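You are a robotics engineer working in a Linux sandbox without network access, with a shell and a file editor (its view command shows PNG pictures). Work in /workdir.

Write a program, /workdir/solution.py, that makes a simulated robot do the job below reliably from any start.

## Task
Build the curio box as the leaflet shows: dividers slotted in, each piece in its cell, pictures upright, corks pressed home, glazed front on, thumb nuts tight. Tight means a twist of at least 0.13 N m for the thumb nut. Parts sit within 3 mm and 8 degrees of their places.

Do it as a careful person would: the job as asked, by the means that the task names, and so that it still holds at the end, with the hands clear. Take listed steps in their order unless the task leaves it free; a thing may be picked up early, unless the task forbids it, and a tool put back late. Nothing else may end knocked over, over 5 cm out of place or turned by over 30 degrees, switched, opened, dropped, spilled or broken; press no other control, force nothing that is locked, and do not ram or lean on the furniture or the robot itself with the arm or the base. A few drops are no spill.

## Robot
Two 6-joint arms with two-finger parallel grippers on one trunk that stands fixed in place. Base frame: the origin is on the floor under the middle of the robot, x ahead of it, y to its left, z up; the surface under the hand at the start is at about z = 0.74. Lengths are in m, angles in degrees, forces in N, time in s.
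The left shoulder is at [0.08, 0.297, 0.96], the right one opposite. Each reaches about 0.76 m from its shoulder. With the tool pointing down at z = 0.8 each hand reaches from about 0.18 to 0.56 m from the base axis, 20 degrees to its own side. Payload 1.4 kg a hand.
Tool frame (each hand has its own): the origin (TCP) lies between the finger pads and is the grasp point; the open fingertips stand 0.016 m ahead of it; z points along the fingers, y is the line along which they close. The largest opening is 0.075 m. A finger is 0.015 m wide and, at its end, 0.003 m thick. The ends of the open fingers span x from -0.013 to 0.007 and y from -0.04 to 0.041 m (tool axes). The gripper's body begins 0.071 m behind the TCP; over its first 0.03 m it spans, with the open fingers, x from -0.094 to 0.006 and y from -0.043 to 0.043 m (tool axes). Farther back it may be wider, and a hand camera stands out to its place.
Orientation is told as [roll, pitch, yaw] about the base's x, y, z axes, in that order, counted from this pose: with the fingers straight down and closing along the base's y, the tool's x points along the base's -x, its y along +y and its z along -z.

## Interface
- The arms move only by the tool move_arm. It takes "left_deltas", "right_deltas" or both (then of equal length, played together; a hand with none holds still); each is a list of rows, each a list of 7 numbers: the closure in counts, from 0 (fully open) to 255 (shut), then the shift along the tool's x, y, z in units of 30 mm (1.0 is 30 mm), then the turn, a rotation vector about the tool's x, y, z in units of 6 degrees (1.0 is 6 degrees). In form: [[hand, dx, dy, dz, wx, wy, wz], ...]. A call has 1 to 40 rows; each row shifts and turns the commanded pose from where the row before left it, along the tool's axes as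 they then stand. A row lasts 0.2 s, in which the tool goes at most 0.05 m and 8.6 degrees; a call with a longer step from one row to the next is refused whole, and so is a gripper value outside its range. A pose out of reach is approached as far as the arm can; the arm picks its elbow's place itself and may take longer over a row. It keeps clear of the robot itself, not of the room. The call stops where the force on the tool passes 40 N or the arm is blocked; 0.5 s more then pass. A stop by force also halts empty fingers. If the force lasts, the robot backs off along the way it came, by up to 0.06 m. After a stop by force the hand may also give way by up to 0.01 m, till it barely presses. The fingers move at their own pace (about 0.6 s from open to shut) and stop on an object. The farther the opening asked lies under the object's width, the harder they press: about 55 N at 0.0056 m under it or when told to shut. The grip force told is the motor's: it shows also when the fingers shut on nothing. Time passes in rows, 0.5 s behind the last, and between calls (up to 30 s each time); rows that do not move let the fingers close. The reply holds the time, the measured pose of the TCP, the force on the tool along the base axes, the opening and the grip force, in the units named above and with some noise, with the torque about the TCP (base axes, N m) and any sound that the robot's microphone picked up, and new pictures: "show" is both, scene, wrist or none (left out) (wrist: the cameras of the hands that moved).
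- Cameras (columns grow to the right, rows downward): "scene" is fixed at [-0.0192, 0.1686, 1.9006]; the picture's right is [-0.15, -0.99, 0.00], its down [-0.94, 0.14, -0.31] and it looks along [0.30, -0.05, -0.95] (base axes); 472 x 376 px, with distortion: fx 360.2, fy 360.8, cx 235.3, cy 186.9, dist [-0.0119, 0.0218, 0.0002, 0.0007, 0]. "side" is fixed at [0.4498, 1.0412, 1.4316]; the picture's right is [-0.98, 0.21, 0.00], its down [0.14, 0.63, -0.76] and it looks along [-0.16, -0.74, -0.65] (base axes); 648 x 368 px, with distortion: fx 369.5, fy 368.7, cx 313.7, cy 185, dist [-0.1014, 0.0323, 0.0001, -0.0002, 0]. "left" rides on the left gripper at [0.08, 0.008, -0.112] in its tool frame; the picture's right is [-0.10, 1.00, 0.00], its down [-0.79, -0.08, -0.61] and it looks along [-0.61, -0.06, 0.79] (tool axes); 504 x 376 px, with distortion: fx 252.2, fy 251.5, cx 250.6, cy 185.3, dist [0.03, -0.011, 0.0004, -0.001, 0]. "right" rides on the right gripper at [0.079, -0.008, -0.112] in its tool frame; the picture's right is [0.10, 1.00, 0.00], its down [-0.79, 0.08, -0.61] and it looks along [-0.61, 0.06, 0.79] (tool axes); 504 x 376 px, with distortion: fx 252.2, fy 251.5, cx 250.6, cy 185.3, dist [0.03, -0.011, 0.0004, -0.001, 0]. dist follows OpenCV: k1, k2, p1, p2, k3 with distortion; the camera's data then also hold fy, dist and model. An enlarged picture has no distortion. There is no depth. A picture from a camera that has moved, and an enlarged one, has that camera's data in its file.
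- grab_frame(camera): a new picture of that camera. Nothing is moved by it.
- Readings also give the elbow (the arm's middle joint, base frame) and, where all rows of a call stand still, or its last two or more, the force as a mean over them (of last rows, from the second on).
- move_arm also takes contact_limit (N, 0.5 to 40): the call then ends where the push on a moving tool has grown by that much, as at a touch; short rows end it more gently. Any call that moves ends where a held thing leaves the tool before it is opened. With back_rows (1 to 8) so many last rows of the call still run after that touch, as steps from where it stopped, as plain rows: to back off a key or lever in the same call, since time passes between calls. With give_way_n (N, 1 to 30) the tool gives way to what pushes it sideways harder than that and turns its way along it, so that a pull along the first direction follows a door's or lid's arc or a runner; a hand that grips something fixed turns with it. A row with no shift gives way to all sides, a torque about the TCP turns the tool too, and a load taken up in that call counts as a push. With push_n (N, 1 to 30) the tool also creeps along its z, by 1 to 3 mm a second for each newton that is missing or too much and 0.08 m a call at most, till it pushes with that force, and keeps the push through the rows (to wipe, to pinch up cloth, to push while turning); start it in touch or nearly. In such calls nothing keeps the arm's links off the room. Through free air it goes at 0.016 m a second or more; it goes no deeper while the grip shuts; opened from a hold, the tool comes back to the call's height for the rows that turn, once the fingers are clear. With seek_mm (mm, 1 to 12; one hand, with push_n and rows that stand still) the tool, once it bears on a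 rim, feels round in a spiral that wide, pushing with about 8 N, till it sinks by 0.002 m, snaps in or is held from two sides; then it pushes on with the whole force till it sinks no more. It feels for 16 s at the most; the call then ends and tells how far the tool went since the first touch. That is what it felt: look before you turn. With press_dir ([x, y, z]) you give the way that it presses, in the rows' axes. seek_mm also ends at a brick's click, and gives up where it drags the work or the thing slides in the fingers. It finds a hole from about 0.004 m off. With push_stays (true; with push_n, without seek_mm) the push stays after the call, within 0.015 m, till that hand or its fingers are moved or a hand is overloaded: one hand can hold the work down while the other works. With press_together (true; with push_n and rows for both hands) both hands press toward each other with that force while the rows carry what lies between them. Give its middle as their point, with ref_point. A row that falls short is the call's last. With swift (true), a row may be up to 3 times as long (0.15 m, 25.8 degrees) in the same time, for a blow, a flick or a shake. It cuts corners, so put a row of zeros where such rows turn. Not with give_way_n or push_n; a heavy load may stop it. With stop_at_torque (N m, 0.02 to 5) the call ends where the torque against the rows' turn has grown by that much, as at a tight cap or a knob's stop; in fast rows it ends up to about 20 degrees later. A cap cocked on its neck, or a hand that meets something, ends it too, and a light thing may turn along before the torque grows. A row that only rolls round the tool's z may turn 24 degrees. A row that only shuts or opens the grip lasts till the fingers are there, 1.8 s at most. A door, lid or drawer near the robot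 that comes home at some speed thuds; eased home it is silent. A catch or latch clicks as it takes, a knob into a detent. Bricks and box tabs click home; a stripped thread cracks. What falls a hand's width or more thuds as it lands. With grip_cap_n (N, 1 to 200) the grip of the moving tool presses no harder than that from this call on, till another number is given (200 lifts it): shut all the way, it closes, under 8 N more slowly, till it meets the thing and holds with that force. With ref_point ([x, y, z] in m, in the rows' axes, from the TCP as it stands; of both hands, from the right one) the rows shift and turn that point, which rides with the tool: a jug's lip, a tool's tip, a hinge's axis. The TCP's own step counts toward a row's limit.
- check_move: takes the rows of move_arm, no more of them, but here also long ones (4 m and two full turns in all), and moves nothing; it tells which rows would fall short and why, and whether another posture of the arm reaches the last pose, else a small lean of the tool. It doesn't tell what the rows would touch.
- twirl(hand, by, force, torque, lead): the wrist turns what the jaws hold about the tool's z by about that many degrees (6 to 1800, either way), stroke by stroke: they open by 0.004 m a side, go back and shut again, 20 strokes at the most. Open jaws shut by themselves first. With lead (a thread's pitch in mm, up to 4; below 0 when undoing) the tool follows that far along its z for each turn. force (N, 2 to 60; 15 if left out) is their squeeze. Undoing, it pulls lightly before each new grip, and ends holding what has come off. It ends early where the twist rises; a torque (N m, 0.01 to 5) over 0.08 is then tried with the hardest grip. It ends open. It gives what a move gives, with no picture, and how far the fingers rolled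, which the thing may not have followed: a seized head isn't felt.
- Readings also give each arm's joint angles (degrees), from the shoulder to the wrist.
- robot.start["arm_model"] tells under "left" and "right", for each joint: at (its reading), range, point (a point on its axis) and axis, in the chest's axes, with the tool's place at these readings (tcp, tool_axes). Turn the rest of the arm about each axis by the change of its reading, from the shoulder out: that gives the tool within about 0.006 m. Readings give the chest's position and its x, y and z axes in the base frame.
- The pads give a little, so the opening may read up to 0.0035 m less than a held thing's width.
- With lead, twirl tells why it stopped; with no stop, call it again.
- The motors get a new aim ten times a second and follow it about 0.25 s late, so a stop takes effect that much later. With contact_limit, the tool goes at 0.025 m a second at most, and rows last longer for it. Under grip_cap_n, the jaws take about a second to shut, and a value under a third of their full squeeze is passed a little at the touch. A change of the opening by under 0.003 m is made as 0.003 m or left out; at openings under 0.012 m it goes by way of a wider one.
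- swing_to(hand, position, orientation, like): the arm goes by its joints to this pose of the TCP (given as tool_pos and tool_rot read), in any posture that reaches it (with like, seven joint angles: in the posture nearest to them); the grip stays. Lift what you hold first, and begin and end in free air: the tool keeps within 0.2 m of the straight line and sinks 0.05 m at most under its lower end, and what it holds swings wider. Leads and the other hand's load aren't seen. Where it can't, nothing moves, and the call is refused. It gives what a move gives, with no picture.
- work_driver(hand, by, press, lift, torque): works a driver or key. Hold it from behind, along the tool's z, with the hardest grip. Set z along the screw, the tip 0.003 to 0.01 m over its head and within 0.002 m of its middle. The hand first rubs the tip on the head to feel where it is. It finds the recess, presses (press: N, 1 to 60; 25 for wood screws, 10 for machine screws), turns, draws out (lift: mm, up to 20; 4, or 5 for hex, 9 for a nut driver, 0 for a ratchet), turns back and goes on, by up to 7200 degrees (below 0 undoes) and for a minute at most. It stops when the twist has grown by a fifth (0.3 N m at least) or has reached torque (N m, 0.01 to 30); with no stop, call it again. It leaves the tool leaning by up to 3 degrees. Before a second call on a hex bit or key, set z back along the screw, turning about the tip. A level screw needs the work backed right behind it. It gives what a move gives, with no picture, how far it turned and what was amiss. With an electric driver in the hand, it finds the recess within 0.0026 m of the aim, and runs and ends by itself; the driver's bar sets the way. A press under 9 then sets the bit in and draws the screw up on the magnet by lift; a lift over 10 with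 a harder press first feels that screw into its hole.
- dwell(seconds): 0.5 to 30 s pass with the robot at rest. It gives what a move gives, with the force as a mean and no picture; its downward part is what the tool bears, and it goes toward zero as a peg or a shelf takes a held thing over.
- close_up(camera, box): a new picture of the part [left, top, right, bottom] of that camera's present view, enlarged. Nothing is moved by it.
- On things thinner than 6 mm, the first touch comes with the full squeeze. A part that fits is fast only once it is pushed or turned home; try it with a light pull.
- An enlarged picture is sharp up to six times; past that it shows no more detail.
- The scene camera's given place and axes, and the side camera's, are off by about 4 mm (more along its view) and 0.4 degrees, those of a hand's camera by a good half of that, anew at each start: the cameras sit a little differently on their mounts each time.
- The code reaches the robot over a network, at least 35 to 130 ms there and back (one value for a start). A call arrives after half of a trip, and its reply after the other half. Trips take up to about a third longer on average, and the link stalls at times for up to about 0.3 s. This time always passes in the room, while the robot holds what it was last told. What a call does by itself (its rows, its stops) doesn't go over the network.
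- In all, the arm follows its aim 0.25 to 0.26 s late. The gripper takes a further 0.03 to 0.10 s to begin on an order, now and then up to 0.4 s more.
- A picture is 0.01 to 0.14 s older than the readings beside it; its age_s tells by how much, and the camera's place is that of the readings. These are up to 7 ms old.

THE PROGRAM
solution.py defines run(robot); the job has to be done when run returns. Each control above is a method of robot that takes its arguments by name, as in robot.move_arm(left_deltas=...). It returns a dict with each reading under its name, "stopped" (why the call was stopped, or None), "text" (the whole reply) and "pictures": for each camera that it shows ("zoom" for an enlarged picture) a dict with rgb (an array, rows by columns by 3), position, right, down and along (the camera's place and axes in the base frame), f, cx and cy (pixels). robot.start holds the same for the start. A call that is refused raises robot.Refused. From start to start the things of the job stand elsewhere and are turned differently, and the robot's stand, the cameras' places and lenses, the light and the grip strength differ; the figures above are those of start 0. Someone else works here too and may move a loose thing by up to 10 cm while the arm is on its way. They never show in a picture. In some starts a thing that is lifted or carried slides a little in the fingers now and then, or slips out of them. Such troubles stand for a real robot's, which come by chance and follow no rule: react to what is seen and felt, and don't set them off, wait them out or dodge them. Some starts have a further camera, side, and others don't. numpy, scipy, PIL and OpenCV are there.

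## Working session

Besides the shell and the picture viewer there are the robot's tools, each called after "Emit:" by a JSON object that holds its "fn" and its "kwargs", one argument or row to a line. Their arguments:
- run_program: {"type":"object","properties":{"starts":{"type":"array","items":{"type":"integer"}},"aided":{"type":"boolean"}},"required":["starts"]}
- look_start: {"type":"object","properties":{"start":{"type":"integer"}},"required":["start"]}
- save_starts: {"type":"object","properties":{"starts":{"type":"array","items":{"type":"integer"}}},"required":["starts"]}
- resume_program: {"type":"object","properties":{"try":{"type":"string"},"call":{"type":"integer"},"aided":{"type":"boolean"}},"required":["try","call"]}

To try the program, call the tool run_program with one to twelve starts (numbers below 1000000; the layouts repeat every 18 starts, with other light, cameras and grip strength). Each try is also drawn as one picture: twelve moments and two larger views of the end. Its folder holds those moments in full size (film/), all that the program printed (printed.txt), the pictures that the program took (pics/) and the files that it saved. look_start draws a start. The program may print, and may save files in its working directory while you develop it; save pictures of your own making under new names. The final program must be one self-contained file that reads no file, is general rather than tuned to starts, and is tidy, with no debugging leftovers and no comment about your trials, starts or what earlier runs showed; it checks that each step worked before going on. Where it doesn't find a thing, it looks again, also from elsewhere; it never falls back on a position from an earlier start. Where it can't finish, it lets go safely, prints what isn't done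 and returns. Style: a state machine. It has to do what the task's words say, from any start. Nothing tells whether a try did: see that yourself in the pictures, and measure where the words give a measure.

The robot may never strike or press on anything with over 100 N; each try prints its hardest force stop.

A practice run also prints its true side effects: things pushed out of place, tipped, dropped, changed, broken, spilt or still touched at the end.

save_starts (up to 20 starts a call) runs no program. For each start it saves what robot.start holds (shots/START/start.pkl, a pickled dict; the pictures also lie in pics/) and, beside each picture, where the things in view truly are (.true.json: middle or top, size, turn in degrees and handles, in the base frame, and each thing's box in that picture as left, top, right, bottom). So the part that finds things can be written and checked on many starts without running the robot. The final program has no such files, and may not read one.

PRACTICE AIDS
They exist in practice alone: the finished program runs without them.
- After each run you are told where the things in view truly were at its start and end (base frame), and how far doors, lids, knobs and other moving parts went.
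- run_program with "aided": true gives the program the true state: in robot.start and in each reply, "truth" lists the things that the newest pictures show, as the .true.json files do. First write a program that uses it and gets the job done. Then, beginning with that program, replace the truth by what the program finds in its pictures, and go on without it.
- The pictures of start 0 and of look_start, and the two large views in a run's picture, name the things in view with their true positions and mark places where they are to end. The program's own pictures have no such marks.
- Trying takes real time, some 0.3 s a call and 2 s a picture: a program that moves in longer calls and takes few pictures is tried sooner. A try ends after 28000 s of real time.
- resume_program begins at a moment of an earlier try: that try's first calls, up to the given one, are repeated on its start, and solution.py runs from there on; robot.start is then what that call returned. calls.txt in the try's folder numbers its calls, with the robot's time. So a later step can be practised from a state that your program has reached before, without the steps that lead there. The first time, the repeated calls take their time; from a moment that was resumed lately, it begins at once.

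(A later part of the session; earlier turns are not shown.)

```bash
cd /workdir; cat src/p7*.py src/p8*.py
```

```text
# ---------------------------------------------------------------------------------------------
# Finding things on the mat

BENCH = np.array([[0.12, -0.66], [0.88, 0.84]])


def tint(colour, mat=MAT):
    """How a colour differs from the mat's: two shares of hue and a lesser one of brightness."""
    r, g, b = np.moveaxis(np.log((colour + 25.0) / (np.asarray(mat) + 25.0)), -1, 0)
    return np.stack([r - g, b - g, 0.4 * (r + g + b) / 3], -1).astype(np.float32)


def mat_colour(colours):
    """Of the hues that many of these colours have, the greenest is the mat's."""
    colours = colours[colours.max(-1) > 60]
    if len(colours) < 100:
        return np.array(MAT, float)
    hues = np.clip(np.round(tint(colours)[:, :2] / 0.01), -60, 60).astype(int) + 60
    counts = cv2.GaussianBlur(np.histogram2d(*hues.T, bins=np.arange(122))[0], (0, 0), 1.5)
    modes = np.argwhere((counts == cv2.dilate(counts, np.ones((7, 7)))) & (counts > 0.2 * counts.max()))
    return np.median(colours[norm(hues - modes[modes.sum(1).argmin()]) < 4], axis=0)


class Overview:
    """The tints that one camera sees over a part of the table, as a map in the plane of the small parts."""
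    CELL, LEVEL = 1.5 * MM, TABLE_Z + 12 * MM

    def __init__(self, pictures, area, hiding=()):
        self.pictures, self.eye = pictures, pictures[0].pose[:3, 3]
        x, y = np.meshgrid(*(np.arange(low, high, self.CELL) for low, high in area.T), indexing="ij")
        self.points = np.dstack([x, y, 0 * x + self.LEVEL])
        whole = pictures[0].sample(pictures[0].pixels(self.points))
        self.seen, colour = pictures[0].inside(pictures[0].pixels(self.points)), whole.copy()
        for tile in pictures[1:]:
            pixels = tile.pixels(self.points)
            inside = tile.inside(pixels, 1) & self.seen
            if inside.sum() > 100:
                values = tile.sample(pixels)[inside]
                colour[inside] = values * np.median((whole[inside] + 1) / (values + 1), axis=0)
        self.hide(hiding)
        tints = tint(colour * MAT / mat_colour(colour[self.seen][::5]))
        plain = (self.seen & (norm(tints[..., :2]) < 0.06) & (abs(tints[..., 2]) < 0.2)).astype(np.float32)
        sums = cv2.blur(np.dstack([tints * plain[..., None], plain]), (75, 75))
        self.tints = tints - sums[..., :3] / (sums[..., 3:] + 0.03)
        self.bare = self.seen & (norm(self.tints * [1, 1, 0.4]) < 0.07)

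    def outline(self):
        """Points around the mat, which goes on behind the edge of the robot's plate."""
        points = self.points[cv2.erode(self.bare.astype(np.uint8), np.ones((13, 13))) > 0]
        if len(points) < 100:
            raise Trouble("the mat isn't seen")
        points = np.vstack([points, points[points[:, 0] < 0.24] * [0, 1, 1] + [0.156, 0, 0]])
        return points[ConvexHull(points[:, :2]).vertices]

    def keep_to(self, outline):
        """Leaves out what lies beyond an outline, and returns its inside."""
        inside = cv2.fillConvexPoly(np.zeros(self.seen.shape, np.uint8), self.cell(outline)[:, ::-1].astype(np.int32), 1)
        self.seen &= cv2.dilate(inside, np.ones((13, 13))) > 0
        return inside

    def hide(self, bodies, margin=2):
        """Leaves out what these bodies cover."""
        covered = np.zeros(self.seen.shape, np.uint8)
        for corners in (apply(pose, solid.corners()) for pose, solids in bodies for solid in solids):
            reach = (self.LEVEL - self.eye[2]) / np.minimum(corners[:, 2:] - self.eye[2], -5 * MM)
            cells = self.cell(self.eye + (corners - self.eye) * reach)
            cv2.fillConvexPoly(covered, cv2.convexHull(cells[:, ::-1].astype(np.int32)), 1)
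        self.seen = self.seen & (cv2.dilate(covered, np.ones((2 * margin + 1,) * 2)) == 0)

    def cell(self, points):
        return np.round((points[..., :2] - self.points[0, 0, :2]) / self.CELL).astype(int)

    def share(self, mask, point):
        """How much of a small patch around the point, as the camera sees it, the mask holds."""
        i, j = np.clip(self.cell(self.eye + (point - self.eye) * (self.LEVEL - self.eye[2]) / (point - self.eye)[2]),
                       4, np.subtract(mask.shape, 5))
        return mask[i - 4:i + 5, j - 4:j + 5].mean()

    def render(self, pose, solids, step):
        """The model's tints on a patch of the map, where it covers it, and the patch's first cell."""
        corners = apply(pose, np.vstack([solid.corners() for solid in solids]))
        cells = self.cell(self.eye + (corners - self.eye) * (self.LEVEL - self.eye[2]) / (corners[:, 2:] - self.eye[2]))
        first = cells.min(0) - 3 * step
        x, y = np.meshgrid(*(self.points[0, 0, k] + np.arange(first[k], cells[:, k].max() + 4 * step, step) * self.CELL
                             for k in range(2)), indexing="ij")
        rays = np.c_[x.ravel(), y.ravel(), 0 * x.ravel() + self.LEVEL] - self.eye
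        colour = cast([(pose, solids)], self.eye, rays)[0].reshape(*x.shape, 3)
        cover = cv2.dilate(np.isfinite(colour[..., 0]).astype(np.float32), np.ones((5, 5)))
        return cv2.GaussianBlur(np.nan_to_num(tint(colour)), (0, 0), 0.6), cover, first

    def match(self, pose, solids, reach, step=1):
        """Slides the model up to `reach`. Gives its best likeness to the map, up to 1, and its pose there."""
        (model, cover, first), slide = self.render(pose, solids, step), int(reach / self.CELL / step)
        rows, columns = (first[k] + np.arange(-slide, model.shape[k] + slide) * step for k in range(2))
        i, j = np.ix_(np.clip(rows, 0, self.seen.shape[0] - 1), np.clip(columns, 0, self.seen.shape[1] - 1))
        known = (self.seen[i, j] & (i == rows[:, None]) & (j == columns)).astype(np.float32)
        tints = self.tints[i, j] * known[..., None]
        if solids is LEAFLET:
            tints, model = (known * ~self.bare[i, j])[..., None], np.minimum(norm(model) / 0.1, 1)[..., None]
        common, own, other = (cv2.matchTemplate(a, b, cv2.TM_CCORR) for a, b in (
            (tints, model), (0.3 + 0.7 * known, (model**2).sum(-1)), ((tints**2).sum(-1), cover)))
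        likeness = 2 * common / (own + other + 1e-6)
        best = np.array(np.unravel_index(likeness.argmax(), likeness.shape))
        return float(likeness.max()), shifted(pose, np.r_[(best - slide) * step * self.CELL, 0])

    def best(self, poses, solids, reach, step=1):
        return max((self.match(pose, solids, reach, step) for pose in poses), key=lambda match: match[0])

    def find_large(self, solids, before=None, turns=18):
        """The likeness and the pose of a large thing. Of its two ways round, it keeps the one that it had `before`."""
        middle, yaw = self.points.mean((0, 1)), 0.0 if before is None else yaw_of(before)
        pose = self.best([on_table(*middle[:2], yaw + wrap(k * np.pi / turns, np.pi)) for k in range(turns)], solids, 0.75, 4)[1]
        flips = (0, np.pi) if before is None else (0,)
        pose = self.best([pose @ at(yaw=flip + a * DEG) for flip in flips for a in (-4, 0, 4)], solids, 0.05, 3)[1]
        return self.best([pose @ at(yaw=a * DEG) for a in (-2, -1, 0, 1, 2)], solids, 0.012, 2)

    def find_small(self, models):
        """For each spot on the mat that is as large as a part, the likeness and the pose of each model."""
        foreign = ~self.bare & self.seen
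        foreign = cv2.morphologyEx(foreign.astype(np.uint8), cv2.MORPH_CLOSE, np.ones((3, 3)))
        depth = cv2.GaussianBlur(cv2.distanceTransform(foreign, cv2.DIST_L2, 5), (0, 0), 2) * self.CELL
        spots = []
        for i, j in np.argwhere((depth > 3.5 * MM) & (depth == cv2.dilate(depth, np.ones((15, 15))))):
            here, spot = on_table(*self.points[i, j, :2]), {}
            for name, solids in models.items():
                spot[name] = self.match(here, solids, 12 * MM)
                if "block" in name and depth[i, j] > 7 * MM and spot[name][0] > 0.4:
                    pose = self.best([spot[name][1] @ at(yaw=a) for a in ROUND[:12]], solids, 5 * MM)[1]
                    spot[name] = self.best([pose @ at(yaw=a * DEG) for a in range(-6, 7, 3)], solids, 3 * MM)
            spots.append((*max(spot.values(), key=lambda match: match[0]), spot))
        spots.sort(key=lambda spot: -spot[0])
        return [spot for k, (likeness, pose, spot) in enumerate(spots)
                if likeness > 0.55 and all(gap_xy(pose, better[1]) > 19 * MM for better in spots[:k])]


def scan(robot, whole, area):
    """The scene camera's picture, followed by close-ups that cover the area at about a pixel a millimetre."""
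    x, y = np.meshgrid(*(np.arange(low, high, 0.02) for low, high in area.T))
    points = np.c_[x.ravel(), y.ravel(), 0 * x.ravel() + TABLE_Z]
    pixels = whole.pixels(points)
    pixels = pixels[whole.inside(pixels)]
    size = whole.size / np.clip(norm(points.mean(0) - whole.pose[:3, 3]) / whole.focal[0] / MM, 1, 6)
    pictures = [whole]
    if len(pixels):
        low, span = pixels.min(0), np.ptp(pixels, axis=0)
        counts = np.maximum(np.ceil(span / (0.92 * size)), 1)
        for index in np.unique(np.minimum((pixels - low) // ((span + 1) / counts), counts - 1), axis=0):
            corner = np.clip(low + (index + 0.5) * span / counts - size / 2, 0, whole.size - size)
            pictures.append(enlarged(robot, "scene", whole, corner, corner + size))
    return pictures


def read_block(picture, pose, name):
    """Which way the drawing on a block's top lies: how well it matches at best, and the block's pose for that."""
    drawing = np.array([[float(digit) for digit in row] for row in DRAWINGS[name.split()[0]].split()], np.float32)
    drawing = cv2.resize(drawing, None, fx=2, fy=2, interpolation=cv2.INTER_CUBIC)
    x, y = np.meshgrid(np.arange(-14.5, 15) * 1.25, np.arange(18.5, -19, -1) * 1.25)
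    options = []
    for turn in np.add.outer([0, 90, 180, 270], [-6, 0, 6]).ravel() * DEG:
        turned = pose @ at(yaw=turn)
        blue = picture.sample(picture.pixels(apply(turned, np.dstack([x, y, 0 * x + 26]) * MM)))[..., 2]
        likeness = cv2.matchTemplate(cv2.GaussianBlur(blue, (0, 0), 0.7), drawing, cv2.TM_CCOEFF_NORMED)
        row, column = np.unravel_index(likeness.argmax(), likeness.shape)
        options.append((float(likeness.max()), turned @ at((column - 5) * 1.25 * MM, (5 - row) * 1.25 * MM)))
    return max(options, key=lambda option: option[0])


# ---------------------------------------------------------------------------------------------
# What is known of the bench

class Bench:
    """The poses of the case, the rack, the leaflet and the parts, and the ways to measure them."""

    def __init__(self, robot):
        self.robot, self.parts = robot, kit()
        self.case = self.rack = self.home = self.leaflet = self.mat = self.spaces = self.unseen = None
        self.fix, self.empty = np.eye(4), []

    def missing(self):
        return [part for part in self.parts if part.pose is None]

    def others(self, but=None):
        return [part for part in self.parts if part is not but and part.pose is not None]

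    def stock(self):
        """The dividers in the rack."""
        return [part for part in self.others() if part.kind == "divider"
                and (np.abs((inv(self.rack) @ part.pose)[:2, 3]) < [0.15, 0.048]).all()]

    def bodies(self, but=None, rack=True):
        parts = [part for part in self.others(but) if rack or part not in self.stock()]
        return [(self.case, CASE)] + [(self.rack, RACK)] * rack + [(part.pose, part.bulk) for part in parts]

    def terrain(self, but=None, rack=True):
        if self.leaflet is None:
            return Terrain([])
        return Terrain(self.bodies(but, rack), self.leaflet, self.mat)

    def marks(self):
        """The case with the large parts that are built in."""
        return CASE + [Posed(part.goal, solid) for part in self.parts if part.placed and not part.small
                       for solid in part.solids]

    def in_case(self, pose):
        return (np.abs((inv(self.case) @ pose)[:2, 3]) < [0.135, 0.072]).all()

    def rack_marks(self):
        """The rack with the dividers that are in it."""
        return RACK + [Posed(inv(self.rack) @ part.pose, solid) for part in self.stock() for solid in part.solids]

    def move_case(self, pose):
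        for part in self.others() if self.case is not None else ():
            if self.in_case(part.pose):
                part.pose = pose @ inv(self.case) @ part.pose
        self.case = pose

    def move_rack(self, pose):
        if self.rack is None:
            self.rack = self.home = pose
            for part, (_, (x, y)) in zip(self.parts, RACK_SLOTS):
                part.pose = pose @ at(x * MM, y * MM, 5 * MM)
        for part in self.stock():
            part.pose = pose @ inv(self.rack) @ part.pose
        self.rack = pose

    def move_all(self, change):
        """Corrects all that the scene camera has told."""
        self.fix, self.case, self.rack, self.home, self.leaflet = (
            change @ pose for pose in (self.fix, self.case, self.rack, self.home, self.leaflet))
        self.mat, self.spaces, self.unseen = (apply(change, points) for points in (self.mat, self.spaces, self.unseen))
        for part in self.others():
            part.pose = change @ part.pose

    def scene(self):
        picture = Picture(self.robot.grab_frame(camera="scene")["pictures"]["scene"])
        picture.pose = self.fix @ picture.told
        return picture

    def find_case(self, whole, hiding):
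        """Finds the case in the scene picture. The first time, its size also tells the camera's true height."""
        view = Overview([whole], BENCH, hiding)
        view.keep_to(view.outline())
        contents = [Posed(part.goal, solid) for part in self.parts if part.placed and part.small for solid in part.solids]
        likeness, pose = view.find_large(self.marks() + contents, self.case)
        zoom = close_up(self.robot, "scene", whole, apply(pose, block_hull((-160, 160), (-95, 95), (0, 60)).corners()))
        fit = Fit([zoom], pose, self.marks(), [TABLE, (pose, contents)],
                  [0.005, 0.005, 0.01 if self.case is None else 1e-4, 1e-3, 1e-3, 0.03], reach=12)
        note("find_case", likeness, fit.score, inv(pose) @ fit.pose, inv(pose if self.case is None else self.case) @ fit.pose)  #D
        if likeness < 0.5 or fit.score < 0.35:
            raise Trouble("the case isn't found")
        if self.case is None:
            self.fix = levelled(fit.pose) @ inv(fit.pose)
            whole.pose = self.fix @ whole.told
        self.move_case(levelled(fit.pose))

    def survey(self, arms):
        """Finds everything that the scene camera shows."""
        whole, hiding = self.scene(), [PLATE] + [arm_body(arm) for arm in arms]
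        self.find_case(whole, hiding)
        view = Overview(scan(self.robot, whole, BENCH), BENCH, hiding)
        self.mat = view.outline()
        inland = cv2.erode(view.keep_to(self.mat), np.ones((21, 21)), borderValue=0) > 0
        self.spaces = view.points[::20, ::20][inland[::20, ::20]]
        view.hide([(self.case, self.marks())])
        likeness, rack = view.find_large(FULL_RACK if self.rack is None else self.rack_marks(), self.rack)
        if likeness < 0.5:
            raise Trouble("the rack isn't found")
        self.move_rack(rack)
        view.hide([(rack, FULL_RACK)], 3)
        front = next(part for part in self.parts if part.kind == "front")
        if not front.placed:
            likeness, pose = view.find_large(FRONT)
            front.pose = pose if likeness > 0.5 else None
            view.hide([(pose, FRONT_PANE)] * (likeness > 0.5), 3)
        if self.leaflet is None:
            self.leaflet = view.find_large(LEAFLET, on_table(0, 0), 1)[1]
        view.hide([(self.leaflet, EASEL)], 3)
        self.unseen = view.points[::10, ::10][(inland & ~view.seen)[::10, ::10]]
        self.assign(view, [part for part in self.parts if part.small and not part.placed])

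    def assign(self, view, parts):
        """Shares out the spots in a view among these parts. A part whose place is hidden stays where it was."""
        spots = [spot for spot in view.find_small({part.name: part.solids for part in parts})
                 if all(gap_xy(pose, max(spot.values(), key=lambda match: match[0])[1]) > 0.012 for pose in self.empty)]
        scores = np.full((len(parts), len(spots) + len(parts)), 0.58)
        for row, part in zip(scores, parts):
            row[:len(spots)] = [likeness + 0.06 * (part.pose is not None and gap_xy(part.pose, pose) < 0.02)
                                for likeness, pose in (spot[part.name] for spot in spots)]
        for part, column in zip(parts, linear_sum_assignment(scores, maximize=True)[1]):
            if column < len(spots):
                part.pose = spots[column][part.name][1]
                if part.kind == "block":
                    picture = min(view.pictures[1:] or view.pictures,
                                  key=lambda tile: np.abs(tile.pixels(part.pose[:3, 3]) / tile.size - 0.5).max())
                    part.pose = read_block(picture, part.pose, part.name)[1]
            elif part.pose is not None and view.share(view.seen, apply(part.pose, part.middle)) > 0.7:
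                part.pose = None
        note("assign", len(spots), [p.name for p in parts if p.pose is None], np.sort(scores.max(1))[:3])  #D

    def disturbed(self):
        """Whether the scene picture shows bare mat where something should be."""
        view = Overview([self.scene()], BENCH)
        points = [apply(part.pose, part.middle) for part in self.others() if part.small]
        points += [apply(self.case, [x, y, 0.02]) for x in (-0.12, 0.12) for y in (-0.055, 0.055)]
        points += [apply(self.rack, [x, y, 0.012]) for x in (-0.135, 0.135) for y in (-0.03, 0.03)]
        points += [apply(part.pose, [x, y, 0.006]) for part in self.others() if part.kind == "front"
                   for x in (-0.133, 0.133) for y in (-0.07, 0.07)]
        shares = [view.share(view.bare, point) for point in points]
        if max(shares) > 0.4: note("disturbed", max(shares), points[int(np.argmax(shares))] / MM)  #D
        return max(shares) > 0.65

    def sight(self, arm, hiding=(), fix=None):
        """A picture of the hand's camera and the tool's pose, both set right by the case that it shows, or else by `fix`."""
        picture = arm.picture()
        scenery = [TABLE, arm.hand(), *hiding] + [(part.pose, part.bulk) for part in self.parts if part.placed and part.small]
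        best = None
        for reach in (9, 26):
            fit = Fit([picture], self.case, self.marks(), scenery, np.array([0.004] * 3 + [0.01] * 3) * reach / 9,
                      axes=arm.pose, reach=reach, rounds=(4, 3, 2, 2))
            best = fit if best is None or fit.score > best.score + 0.05 else best
            if best.score > 0.55:
                break
        self.score = best.score, best.count  #D
        if best.score < 0.45: keep("sight", picture, best, scenery)  #D
        if best.score > (0.3 if fix is None else 0.4):
            fix = self.case @ inv(best.pose)
        elif fix is None:
            raise Trouble("the hand's camera doesn't show the case where it was")
        picture.pose = fix @ picture.pose
        return picture, fix @ arm.pose

    def follow_case(self, arm, tool, share=1.0):
        """Moves the case toward where the arm's readings put it, given the tool's pose from a sight."""
        self.move_case(blend(self.case, levelled(frame(self.case[:3, :3], (arm.pose @ inv(tool) @ self.case)[:3, 3])), share))

    def close_fit(self, arm, picture, tool, part, pose, sigma, axes=None, scenery=(), depths=(-4, -2, 2, 4)):
        """Fits a small part to a close-up. `sigma` holds in the tool's axes unless others are given."""
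        zoom = close_up(self.robot, arm.side, picture, part.around(pose, 1.3))
        middle, scenery = apply(pose, part.middle), [arm.hand(tool, 1.0), *scenery]
        variants = [shifted(pose, unit(middle - zoom.pose[:3, 3]) * depth * MM) for depth in depths]
        fit = Fit([zoom], pose, part.bulk, scenery, sigma, axes=frame(tool[:3, :3] if axes is None else axes, middle),
                  reach=24, blind=True, rounds=(5, 4, 3, 2), variants=variants)
        keep("close", zoom, fit, scenery, fit.score < 0.5)  #D
        return fit

    def find_rack(self, picture, hiding):
        """Measures the rack in a picture of a hand's camera. Tells whether it shows it standing on the mat."""
        around = [self.rack @ at(x * MM, y * MM, 0, turn * DEG)
                  for x in (-14, 0, 14) for y in range(-18, 19, 6) for turn in range(-6, 7, 3)]
        fits = []
        for reach, variants in ((14, ()), (8, around)):
            if not fits or fits[0].score < 0.55:
                fits.append(Fit([picture], self.rack, self.rack_marks(), [TABLE, *hiding], [0.01, 0.01, 0.001, 0.002, 0.002, 0.05],
                                reach=reach, variants=variants))
        fit = max(fits, key=lambda fit: fit.score)
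        note("  rack", [fit.score for fit in fits], fit.count, inv(self.rack) @ fit.pose, "home", inv(self.home) @ fit.pose)  #D
        keep("rack", picture, fit, [TABLE, *hiding], fit.score < 0.6)  #D
        if fit.score > 0.35:
            self.move_rack(fit.pose)
        return fit.score > 0.35

    def locate(self, arm, part):
        """Measures a part under the hand. Returns the part that it turns out to be, or None where there is none."""
        picture = arm.picture()
        if part.small:
            view = Overview([picture], part.pose[:2, 3] + np.array([[-0.09], [0.09]]), [arm.hand()])
            rivals = [rival for rival in self.parts if rival.kind == part.kind and not rival.placed]
            matches = {rival: view.match(part.pose, rival.solids, 0.016) for rival in [part] + rivals}
            note("  locate", part.name, {r.name: m[0] for r, m in matches.items()}, inv(part.pose) @ matches[part][1])  #D
            if matches[part][0] < 0.6: keep("locate", picture)  #D
            if max(likeness for likeness, _ in matches.values()) < 0.5:
                return None
            if part.kind == "block":
                zoom = close_up(self.robot, arm.side, picture, part.around(matches[part][1], 1.6))
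                matches = {rival: read_block(zoom, matches[part][1], rival.name) for rival in rivals}
                note("  read", {r.name: m[0] for r, m in matches.items()}, inv(part.pose) @ matches[part][1])  #D
                if max(likeness for likeness, _ in matches.values()) < 0.5:
                    return None
            found = max(matches, key=lambda rival: matches[rival][0] + 0.03 * (rival is part))
            part.pose, found.pose = found.pose, matches[found][1]
            part = found
        elif part in self.stock() and not self.find_rack(picture, [arm.hand()]):
            return None
        yaw = 1e-4 if part.turns is ROUND else 0.03
        scenery = [TABLE, arm.hand()] + self.bodies(part)
        fit = Fit([picture], part.pose, part.solids, scenery,
                  [0.002 if part.kind == "divider" else 0.006, 0.006, 0.001, 0.002, 0.002, yaw], reach=16 if part.kind == "front" else 6)
        note("  hover", fit.score, fit.count, inv(part.pose) @ fit.pose)  #D
        keep("hover", picture, fit, scenery, fit.score < 0.5)  #D
        if fit.score > 0.4:
            part.pose = fit.pose
        elif not part.small:
            return None
        if part.small:
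            fit = self.close_fit(arm, picture, arm.pose, part, part.pose, [0.003] * 3 + [0.002, 0.002, yaw], np.eye(3))
            note("  close", fit.score, fit.count, inv(part.pose) @ fit.pose)  #D
            if fit.score > 0.5:
                part.pose = fit.pose
        return part

    def in_place(self, arm, part):
        """Where the hand's camera shows a part that should be in its place; None where it doesn't show it there."""
        picture, tool = self.sight(arm)
        goal = self.case @ part.goal
        if part.small:
            fit = self.close_fit(arm, picture, tool, part, goal, [0.002] * 3 + [0.02, 0.02, 0.02 if part.kind == "block" else 1e-4],
                                 np.eye(3), self.bodies(part), ())
        else:
            scenery = [TABLE, arm.hand(tool)] + self.bodies(part)
            fit = Fit([picture], goal, part.solids, scenery, [0.001, 0.001, 0.003, 0.01, 0.02, 0.005], reach=5)
            keep("check", picture, fit, scenery, fit.score < 0.5)  #D
        note("  offset", fit.score, fit.count, inv(goal) @ fit.pose, self.score)  #D
        return fit.pose if fit.score > 0.3 else None

    def blind_spots(self):
        """Groups of points on the free mat that the scene camera hasn't shown, the largest first."""
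        terrain = self.terrain()
        points, groups = np.array([point for point in self.unseen if terrain.clearance(point[None] - 8 * MM * UP, 4)]), []
        while len(points) > 3:
            near = norm(points[:, None] - points) < 0.09
            near = near[near.sum(1).argmax()]
            groups.append(points[near][::1 + near.sum() // 12])
            points = points[~near]
        return groups

    def stages(self, part):
        """Places to put a part down on its way: free slots for a short divider, free spots on the mat for a small part."""
        if part.name == "short divider":
            return [self.case @ twin.goal for twin in self.parts if twin.name == part.name and twin is not part
                    and not any(gap_xy(other.pose, self.case @ twin.goal) < 0.01 for other in self.others() if other.name == part.name)]
        terrain, spots = self.terrain(), []
        disc = np.array([[r * np.cos(a), r * np.sin(a), 0.002] for r in (0.008, 0.02, 0.032) for a in ROUND])
        for x, y, _ in sorted(self.spaces, key=lambda space: norm(space[:2] - [0.33, 0])) if part.small else ():
            if len(spots) < 20 and terrain.clearance(apply(on_table(x, y), disc), 7):
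                spots.append(on_table(x, y))
        return [spot @ at(yaw=yaw) for spot in spots for yaw in (ROUND[::2] if part.kind == "block" else [0])]
```

```bash
cd /workdir; cat src/p9*.py src/pa*.py dev/hooks.py
```

```text
# ---------------------------------------------------------------------------------------------
# Feeding a held part into its place

class Insertion:
    """Guides a held part by sight. Poses called `relative` are told from the part's goal.

    For a large part, the other arm is the `helper`: its camera shows from the side how the part hangs in the fingers.
    """
    SPOTS = np.array([(0, 0), (0.8, 0), (-0.8, 0), (0, -0.7), (0, 0.7), (1.6, 0), (-1.6, 0)])
    RISE = 6

    def __init__(self, bench, arm, helper, part, held, goal):
        self.bench, self.arm, self.helper, self.part, self.held, self.goal = bench, arm, helper, part, held, goal
        self.depth, self.bias, self.tool = part.entry - part.goal[2, 3], np.zeros(6), arm.pose
        self.fixes = {}

    def tool_at(self, relative):
        return self.goal @ relative @ inv(self.held)

    def helper_pose(self, terrain):
        """The pose from which the other hand has the best view of the part, clear of the working arm."""
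        arm, helper, part = self.arm, self.helper, self.part
        busy = cKDTree(np.vstack([body_points(arm, arm.angles(self.tool_at(at(z=z)))) for z in (0, 0.04, 0.09)]))
        marks = apply(raised(self.goal, self.depth), part.outline[::1 + len(part.outline) // 60])
        holder = (self.tool_at(at(z=self.depth)), arm.hand()[1] + [WRIST, CAMERA])
        face = self.goal[:3, 1] if part.kind == "divider" else UP
        options = []
        for yaw, lean, distance, row in itertools.product(np.arange(0, 131, 15) * np.sign(SHOULDER[arm.side][1]),
                                                          (0, 12, 24, 36, 48), (0.29, 0.33, 0.38), (-0.15, -0.36)):
            pose = looking_at(helper, marks.mean(0), pointing(yaw * DEG, lean * DEG), distance, row)
            q, camera = helper.angles(pose), pose @ helper.calibration.mounts[helper.side]
            if helper.slack(q) < 6 * DEG or camera[0, 3] < 0.15:
                continue
            body = body_points(helper, q)
            if terrain.clearance(body - UP * 0.02, 12) and busy.query(body[::3])[0].min() > 0.085 + 0.01 * min(part.tries, 3):
                local, rays = apply(inv(camera), marks), marks - camera[:3, 3]
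                seen = np.mean((np.abs(local[:, :2] / local[:, 2:]) < [0.93, 0.7]).all(1)
                               & (cast([holder, helper.hand(pose)], camera[:3, 3], rays)[1] > 1))
                options.append((seen**2 * min(abs(unit(rays.mean(0)) @ face), 0.55) / distance**0.5, pose))
        note("helper", len(options), max([o[0] for o in options] + [0]))  #D
        return max(options, key=lambda option: option[0])[1] if options else None

    def sight(self, arm, hiding):
        """Like the bench's sight. Where the camera is too low to show the case, the last correction holds."""
        picture, tool = self.bench.sight(arm, hiding, self.fixes.get(arm))
        self.fixes[arm] = tool @ inv(arm.pose)
        return picture, tool

    def look(self, wide=False):
        """The part's relative pose."""
        picture, self.tool = self.sight(self.arm, [(self.arm.pose @ self.held, self.part.bulk)])
        if not self.part.small:
            self.fit_large(picture, wide)
        elif wide:
            pose = self.tool @ self.held
            fit = self.bench.close_fit(self.arm, picture, self.tool, self.part, pose, [0.002, 0.0005, 0.002, 0.01, 0.03, 0.01])
            note("  in hand", fit.score, inv(self.tool) @ fit.pose @ inv(self.held))  #D
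            if fit.score > 0.6 and np.abs(apply(fit.pose, self.part.points) - apply(pose, self.part.points)).max() > 1.2 * MM:
                self.held = inv(self.tool) @ fit.pose
        relative = inv(self.goal) @ self.tool @ self.held
        note("  look", relative, self.bench.score, self.arm.force)  #D
        return relative

    def fit_large(self, picture, wide):
        """Measures how a large part hangs in the fingers."""
        bench, part, tool = self.bench, self.part, self.tool
        pictures, holder = [picture], (tool, self.arm.hand()[1] + [CAMERA])
        scenery = [TABLE, (bench.case, bench.marks()), holder]
        if self.helper:
            side, stand = self.sight(self.helper, [holder, (tool @ self.held, part.bulk)])
            pictures.insert(0, close_up(bench.robot, self.helper.side, side, part.around(tool @ self.held, [1.1, 1.1, 1.4])))
            scenery.append(self.helper.hand(stand))
        variants = [tool @ frame(rot_y(a * DEG)) @ self.held for a in (-12, -9, -6, -4, -2, 2, 4, 6, 9, 12)]
        fit = Fit(pictures, tool @ self.held, part.solids, scenery, [0.004, 0.001, 0.004, 0.01, 0.05, 0.005], axes=tool,
                  reach=14 if wide else 0, rounds=(6, 4, 3, 2, 2), blind=part.kind == "divider", variants=variants)
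        note("  large", fit.score, fit.count, inv(tool) @ fit.pose @ inv(self.held))  #D
        if wide or fit.score < 0.5: keep("large", pictures[0], fit, scenery)  #D
        if fit.score > 0.4:
            self.held = inv(tool) @ fit.pose

    def align(self, wanted, probes, tolerance):
        """Comes down again and again, learning the arm's error, till the probes are where `wanted` puts them."""
        rounds = [(1.0, 0.01)] * (not self.bias.any()) + [(gain, 0) for gain in (0.8, 0.6, 0.5, 0.5, 0.4, 0.4, 0.4)]
        for gain, height in rounds:
            target = raised(self.tool_at(wanted), height)
            self.arm.come_down(target, self.bias)
            reached = self.look()
            if (np.abs(apply(reached, probes) - apply(wanted, probes)) < np.multiply(tolerance, MM)).all():
                break
            self.bias += (self.arm.angles(target) - self.arm.angles(self.tool)) * gain
        return reached

    def command(self, poses):
        self.arm.swing(*(self.arm.angles(self.tool_at(relative)) + self.bias for relative in poses))

    def drop_in(self):
        """Lowers the part into its seat, starting a little elsewhere each time it bears on the rim. Tells whether it is in."""
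        arm, kind = self.arm, self.part.kind
        probes = np.array([(x, y, 0) for x, y in {"front": STUDS, "block": [(-15, -20), (15, 20)]}.get(kind, [(0, 0)])]) * MM

        def under(height):
            offsets = apply(self.look(), probes) - probes
            return offsets[:, 2].max() < height and np.abs(offsets[:, :2]).max() < 3.2 * MM

        for x, y in self.SPOTS * MM:
            reached = self.align(at(x, y, self.depth + 4.5 * MM), probes, (0.5, 0.45, 2) if len(probes) == 1 else (0.65, 0.65, 2.5))
            arm.sink(reached[2, 3] - self.depth + 4.5 * MM)
            entered = under(max(self.depth - 2 * MM, self.depth / 2))
            if not entered:
                arm.wiggle(2 * MM, 1)
                entered = under(max(self.depth - 2 * MM, self.depth / 2))
            for depth in (self.depth, 3 * MM, 3 * MM) if entered else ():
                arm.sink(depth, 4)
                arm.wiggle(2 * MM, 1)
                if under(1.5 * MM + 0.5 * MM * (kind == "front")):
                    return True
            arm.line(raised(self.tool_at(at(x, y, self.depth)), 0.012), step=10 * MM)
        return False

    def slot_in(self):
        """Feeds a divider in, first the end near the hand, then the other one. Tells whether it is down."""
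        grip, half = inv(self.held), self.part.points[:, 0].max()
        end = np.sign(grip[0, 3] if abs(grip[0, 3]) > 0.012 else grip[0, 0])
        ends = np.array([[end * half, 0, 0], [-end * half, 0, 0]])

        def posed(height, rise, near=0.0, far=0.0):
            """The near end at a height over the rim, the far end higher, and each of them aside (all in mm)."""
            turn = rot_z(end * (near - far) * MM / 2 / half) @ rot_y(end * rise * MM / 2 / half)
            return at(end * half, near * MM, self.depth + height * MM) @ frame(turn) @ at(-end * half)

        def heights():
            return (apply(self.look(), ends)[:, 2] - self.depth) / MM

        def enters(index, aside):
            """Lowers one end into its groove, and moves it to and fro where it bears on the rim."""
            height = -4 - index * self.RISE
            self.command([posed(height + above, self.RISE, aside, aside) for above in (4, 2, 0)])
            for amount in (2.5, 4, 6):
                if heights()[index] < -1.5:
                    return True
                self.command([posed(height, self.RISE, aside + way * amount * (1 - index), aside + way * amount * (1 + index / 2))
                              for way in (1, 1, -1, -1, 1, 1, -1, -1, 0)])
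            return heights()[index] < -1.5

        for aside in (0, 0.5, -0.5):
            self.align(posed(4, self.RISE, aside, aside), ends, [(0.8, 0.35, 2), (3, 0.7, 3)])
            if enters(0, aside) and enters(1, aside):
                break
            self.command([posed(height, self.RISE, aside, aside) for height in (0, 6, 12)])
        else:
            return False
        height = -4 - self.RISE / 2
        for _ in range(8):
            self.command([posed(height - step, 0) for step in (4, 8, 12)])
            now = heights()
            if now.mean() > height - 2:
                if now.max() < 4 - self.depth / MM:
                    return True
                self.arm.wiggle(2 * MM)
            height = now.mean()
        return False


# ---------------------------------------------------------------------------------------------
# Pressing a cork and screwing a nut

def press_cork(bench, arm, target):
    """Presses with the shut fingertips, which `target` sets on the cork. Tells whether the cork has gone home."""
    bias = np.zeros(6)
    arm.line(raised(target, 0.016))
    for gain in (1.0, 0.7, 0.5):
        arm.come_down(raised(target, 0.005), bias)
        bias += (arm.angles(raised(target, 0.005)) - arm.angles(bench.sight(arm)[1])) * gain

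    def bear(forces, pause):
        arm.swing(*(arm.leaning(arm.angles(target) + bias, FINGERTIP, -UP * force) for force in forces), pause=pause)

    def height_under(*forces):
        bear(forces, 2)
        tool = bench.sight(arm)[1]
        note("  press", forces[-1], (apply(inv(target), apply(tool, FINGERTIP)) - FINGERTIP) / MM, (apply(tool, FINGERTIP)[2] - TABLE_Z) / MM, arm.force, bench.score, true_of("cork", tool))  #D
        return (apply(tool, FINGERTIP)[2] - TABLE_Z) / MM

    snaps, before = arm.heard, height_under(0, 3, 6, 8)
    bear((12, 16, 20, 23, 26, 28), 3)
    note("  pressed", arm.force)  #D
    after = height_under(22, 16, 10, 6)
    arm.line(raised(target, 0.01), raised(target, HOVER))
    note("  snaps", arm.heard - snaps)  #D
    return arm.heard > snaps or after < min(before - 0.9, CORK_HOME + 17.5) or after < CORK_HOME + 16.6


class Screwing:
    """Screws a nut down in strokes. Each goes clockwise through `angle` from the tool's pose `start`."""
    PITCH, NEAR, STEP, TIGHT = 0.8, 1.4, 6 * DEG, 0.2

    def __init__(self, bench, arm, nut, grip):
        cost, start, self.angle = stroke(arm, nut.pose, grip, bench.terrain(nut))
        note("  stroke", cost, self.angle / DEG, inv(start) @ arm.pose)  #D
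        if cost == np.inf:
            raise Trouble("there is no room to turn it")
        self.bench, self.arm, self.nut, self.start = bench, arm, nut, inv(nut.pose) @ start
        self.height, self.bias, self.free = NUT_CAUGHT, np.zeros(6), []

    def nut_at(self, lift=0.0):
        return raised(self.bench.case @ self.nut.goal, (self.height + lift - NUT_CAUGHT) * MM)

    def tool_at(self, angle, lift=0.0):
        return self.nut_at(lift) @ at(yaw=-angle) @ self.start

    def arc(self, first, last, lift, bias):
        angles = np.linspace(first, last, int(abs(last - first) / (7.5 * DEG)) + 2)[1:]
        return [self.arm.angles(self.tool_at(angle, lift)) + bias for angle in angles]

    def back(self):
        """Opens the jaws and turns back."""
        self.arm.jaws(NUT_OPENING)
        self.arm.swing(*self.arc(self.angle, 0, 2, self.bias), *self.arc(0, 0, 0, self.bias))

    def measure(self):
        """Measures the nut's height and how far the open jaws are off it. Tells whether the nut is seen on its stud."""
        bench, arm = self.bench, self.arm
        picture, tool = bench.sight(arm)
        fit = bench.close_fit(arm, picture, tool, self.nut, self.nut_at(), [0.0005, 0.0005, 0.003] + [0.002] * 3, np.eye(3), depths=())
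        note("  nut", self.height, (fit.pose[2, 3] - TABLE_Z) / MM, fit.score, inv(self.nut_at()) @ fit.pose, "tool", inv(self.tool_at(0)) @ tool, bench.score)  #D
        seen = fit.score > 0.45 and gap_xy(fit.pose, self.nut_at()) < 2.5 * MM
        if seen:
            self.height = np.clip((self.height + (fit.pose[2, 3] - TABLE_Z) / MM) / 2, NUT_SEATED - 0.5, NUT_CAUGHT + 0.5)
        self.bias += (arm.angles(self.tool_at(0)) - arm.angles(tool)) * 0.5
        lack = inv(tool) @ self.tool_at(0)
        bench.follow_case(arm, tool, 0.3)
        if norm(lack[:3, 3]) > 3 * MM:
            arm.nudge(arm.pose @ lack)
        return seen

    def turn(self):
        """One stroke with the hardest grip, in small steps once the nut is nearly down. Tells whether it is tight."""
        arm, twists = self.arm, []
        arm.jaws(0, grip_cap_n=200)
        if not 14 * MM < arm.width < 22 * MM:
            raise Trouble("the jaws have missed the nut")
        steps = int(self.angle / self.STEP) if self.height < NUT_SEATED + self.NEAR else 2
        for first, last in itertools.pairwise(np.linspace(0, self.angle, steps + 1)):
            arm.swing(*self.arc(first, last, -2, 0))
            twists.append(arm.torque[2])
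            if steps > 2 and len(twists) > 1 and np.mean(twists[-2:]) > np.median(self.free or [0.06]) + self.TIGHT:
                note("  tight", np.array(twists) * 100, self.free)  #D
                return True
        note("  twists", np.array(twists) * 100, arm.force, arm.width / MM)  #D
        self.free += twists * (steps == 2)
        self.height = max(self.height - self.PITCH * self.angle / (2 * np.pi), NUT_SEATED - 0.5)
        return False


# ---- development hooks (never in the final program)
import os, re, pickle, time, traceback, json, resource
np.set_printoptions(precision=1, suppress=True, linewidth=400)
DEV = dict(log=None, n=0, t=0.0, kept=0, truth={}, job=None, state='')
def _fmt(a):
    if isinstance(a, np.ndarray) and a.shape == (4, 4):
        v = untwist(a); return '[' + ' '.join(f'{x:.1f}' for x in v[:3] / MM) + ' | ' + ' '.join(f'{x:.1f}' for x in v[3:] / DEG) + ']'
    if isinstance(a, np.ndarray):
        return '[' + ' '.join(f'{x:.1f}' for x in a.ravel()) + ']'
    if isinstance(a, (float, np.floating)): return f'{a:.2f}'
    if isinstance(a, (tuple, list)): return '(' + ' '.join(map(_fmt, a)) + ')'
    if isinstance(a, dict): return '{' + ', '.join(f'{k}: {_fmt(v)}' for k, v in a.items()) + '}'
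    return str(a)
def note(*a):
    if DEV['log'] is None: DEV['log'] = open('log.txt', 'w', 1)
    print(' '.join(map(_fmt, a)), file=DEV['log'])
def keep(tag, picture, fit=None, scenery=None, when=True):
    if not (when or CONFIG.get('all')) or DEV['kept'] > CONFIG.get('max', 250): return
    os.makedirs('k', exist_ok=True); DEV['kept'] += 1; name = f"k/{DEV['n']:04d}_{tag}"
    im = np.ascontiguousarray(picture.rgb).copy()
    if fit is not None:
        for view in fit.views:
            if view.picture is picture:
                for u, w in zip(picture.pixels(apply(fit.pose, view.points)), getattr(view, 'weight', np.zeros(len(view.points)))):
                    cv2.circle(im, (int(round(u[0] * 8)), int(round(u[1] * 8))), 7, (255, 0, 0) if w > .3 else (0, 0, 255), -1, cv2.LINE_AA, 3)
    cv2.imwrite(name + '.jpg', im[..., ::-1], [cv2.IMWRITE_JPEG_QUALITY, 88])
    job = DEV['job']; d = dict(rgb=cv2.imencode('.png', picture.rgb)[1], pose=picture.pose, told=picture.told, focal=picture.focal, centre=picture.centre,
             job=snapshot(job), fit=fit and dict(pose=fit.pose, start=fit.start, axes=fit.axes, score=fit.score), scenery=[b[0] for b in scenery or ()], truth=DEV['truth'])
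    pickle.dump(d, open(name + '.pkl', 'wb'))
    if when: note('    kept', name)
def true_of(name, near):
    kind = name.split()[-1]; first = name.split()[0]; out = []
    for key, things in DEV['truth'].items():
        if kind in key and (first in key or kind == 'front'): out += things
    case = DEV['truth'].get('black curio case')
    if not out or not case or near is None: return None
    t = min(out, key=lambda t: norm(np.array(t['centre'][:2]) - near[:2, 3])); job = DEV['job']
    yaw = case[0]['yaw'] * DEG; yaw += np.pi * round(wrap(yaw_of(job.bench.case) - yaw) / np.pi)
    C = on_table(*case[0]['centre'][:2], yaw)
    return apply(inv(C), t['centre']) / MM, 'tilt', t.get('tilt'), 'yaw', wrap(t['yaw'] * DEG - yaw) / DEG, t.get('foot_top_z'), 'case', inv(job.bench.case) @ C
def true_at(name, near, robot):
    robot.grab_frame(camera=DEV['job'].route.arm.side); kind = name.split()[-1]; first = name.split()[0]
    out = [t for key, things in DEV['truth'].items() if kind in key and first in key for t in things]
    if not out: return None
    t = min(out, key=lambda t: norm(np.array(t['centre'][:2]) - near[:2, 3])); return np.array(t['centre']) / MM, t.get('tilt'), t['yaw']
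def true_rack(robot):
    robot.grab_frame(camera=DEV['job'].route.arm.side)
    return [(np.array(t['centre']) / MM - [0, 0, 740], t.get('tilt')) for key, things in DEV['truth'].items() if 'divider' in key or 'rack' in key for t in things if t['centre'][1] < -.05]
class Logged:
    def __init__(s, r):
        s.r = r; s.start = r.start; s.Refused = r.Refused; s.see(r.start)
        if r.start['time'] > 0: s.start = {**pickle.load(open('/workdir/shots/0/start.pkl', 'rb')), 'time': r.start['time']}
    def see(s, reply):
        DEV['t'] = reply.get('time', DEV['t']); T = {}
        for t in reply.get('truth') or []: T.setdefault(t['name'], []).append(t)
        DEV['truth'] = {**DEV['truth'], **T}
        for line in (reply.get('text') or '').split('\n') if 'time' in reply and DEV['n'] else ():
            if line and not line.startswith(('left_', 'right_', 'chest', 'time:', 'picture', 'truth', 'Picture', 'stops so far')) and 'allow a turn' not in line: note('    TEXT', DEV['n'], line[:260])
    def __getattr__(s, k):
        f = getattr(s.r, k)
        def g(**kw):
            DEV['n'] += 1; reply = f(**kw); s.see(reply)
            for side in SIDES:
                if side + '_deltas' in kw and k == 'move_arm':
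                    if 'calls' not in DEV: DEV['calls'] = open('moves.txt', 'w', 1)
                    arm = DEV['job'] and DEV['job'].arms[side == 'right']; rows = kw[side + '_deltas']; p = np.array(reply[side + '_tool_pos'])
                    print(DEV['n'], side[0], len(rows), f"c{rows[-1][0]:.0f}", kw.get('grip_cap_n', ''), 'p', _fmt(p / MM - [0, 0, 740]), 'lag', arm and _fmt((arm.command[:3, 3] - p) / MM + 1e-9), 'q', _fmt(np.array(reply[side + '_joint angles'])),
                          'F', _fmt(np.array(reply[side + '_ft_force'])), f"w {reply[side + '_width'] / MM:.1f} {reply[side + '_finger_force']}", file=DEV['calls'])
            return reply
        return g
def snapshot(job):
    b = job.bench; r = job.route
    return dict(n=DEV['n'], cal=dict(job.calibration.__dict__), bench={k: v for k, v in b.__dict__.items() if k not in ('robot', 'parts')},
                parts=[{k: v for k, v in p.__dict__.items() if k in PART_KEYS} for p in b.parts],
                arms=[{k: v for k, v in a.__dict__.items() if k not in ('robot', 'calibration', 'reply')} for a in job.arms],
                job={k: v for k, v in job.__dict__.items() if isinstance(v, (bool, int, float, np.ndarray, type(None))) and k != 'route'},
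                part=b.parts.index(job.part), route=r and {**r._asdict(), 'arm': job.arms.index(r.arm)}, state=DEV['state'])
PART_KEYS = ('pose', 'placed', 'done', 'tries', 'goal')
def restore(job, d):
    job.calibration.__dict__.update(d['cal']); job.bench.__dict__.update(d['bench']); job.__dict__.update(d['job'])
    for p, v in zip(job.bench.parts, d['parts']): p.__dict__.update(v)
    for a, v in zip(job.arms, d['arms']): a.__dict__.update(v)
    job.part = job.bench.parts[d['part']]; job.route = d['route'] and Route(**{**d['route'], 'arm': job.arms[d['route']['arm']]})
try: CONFIG = json.load(open('/workdir/dev/config.json'))
except Exception: CONFIG = {}
def start_number():
    m = re.search(r'start(\d+)', os.getcwd()); return m.group(1) if m else ''
def resumed(job, state):
    DEV['job'] = job
    if job.robot.start['time'] > 0:
        d = pickle.load(open(CONFIG['resume'], 'rb')); restore(job, d); DEV['n'] = d['n']; state = getattr(job, d['state'])
        for p in job.bench.parts: p.tries = 0
    return state
def entered(job, state):
    DEV['state'] = state.__name__; only = CONFIG.get('only', {}).get(start_number()) or CONFIG.get('only', {}).get('all')
    if only and state == job.choose:
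        for p in job.bench.parts:
            if not any(w in p.name for w in only): p.done = True
    note(f"== {state.__name__} {job.part.name} call {DEV['n']} t {DEV['t']:.0f} cpu {time.process_time():.0f} mem {resource.getrusage(resource.RUSAGE_SELF).ru_maxrss // 1024}")
    os.makedirs('ck', exist_ok=True); pickle.dump(snapshot(job), open(f"ck/{DEV['n']:04d}_{state.__name__}.pkl", 'wb'))
    if DEV['t'] > CONFIG.get('until', 1e9) and state != job.finish: raise SystemExit
def crashed(job):
    note('CRASH', traceback.format_exc()); print('CRASH', traceback.format_exc()[-300:]); DEV['crashes'] = DEV.get('crashes', 0) + 1
    return job.recover if DEV['crashes'] < 2 else None
```

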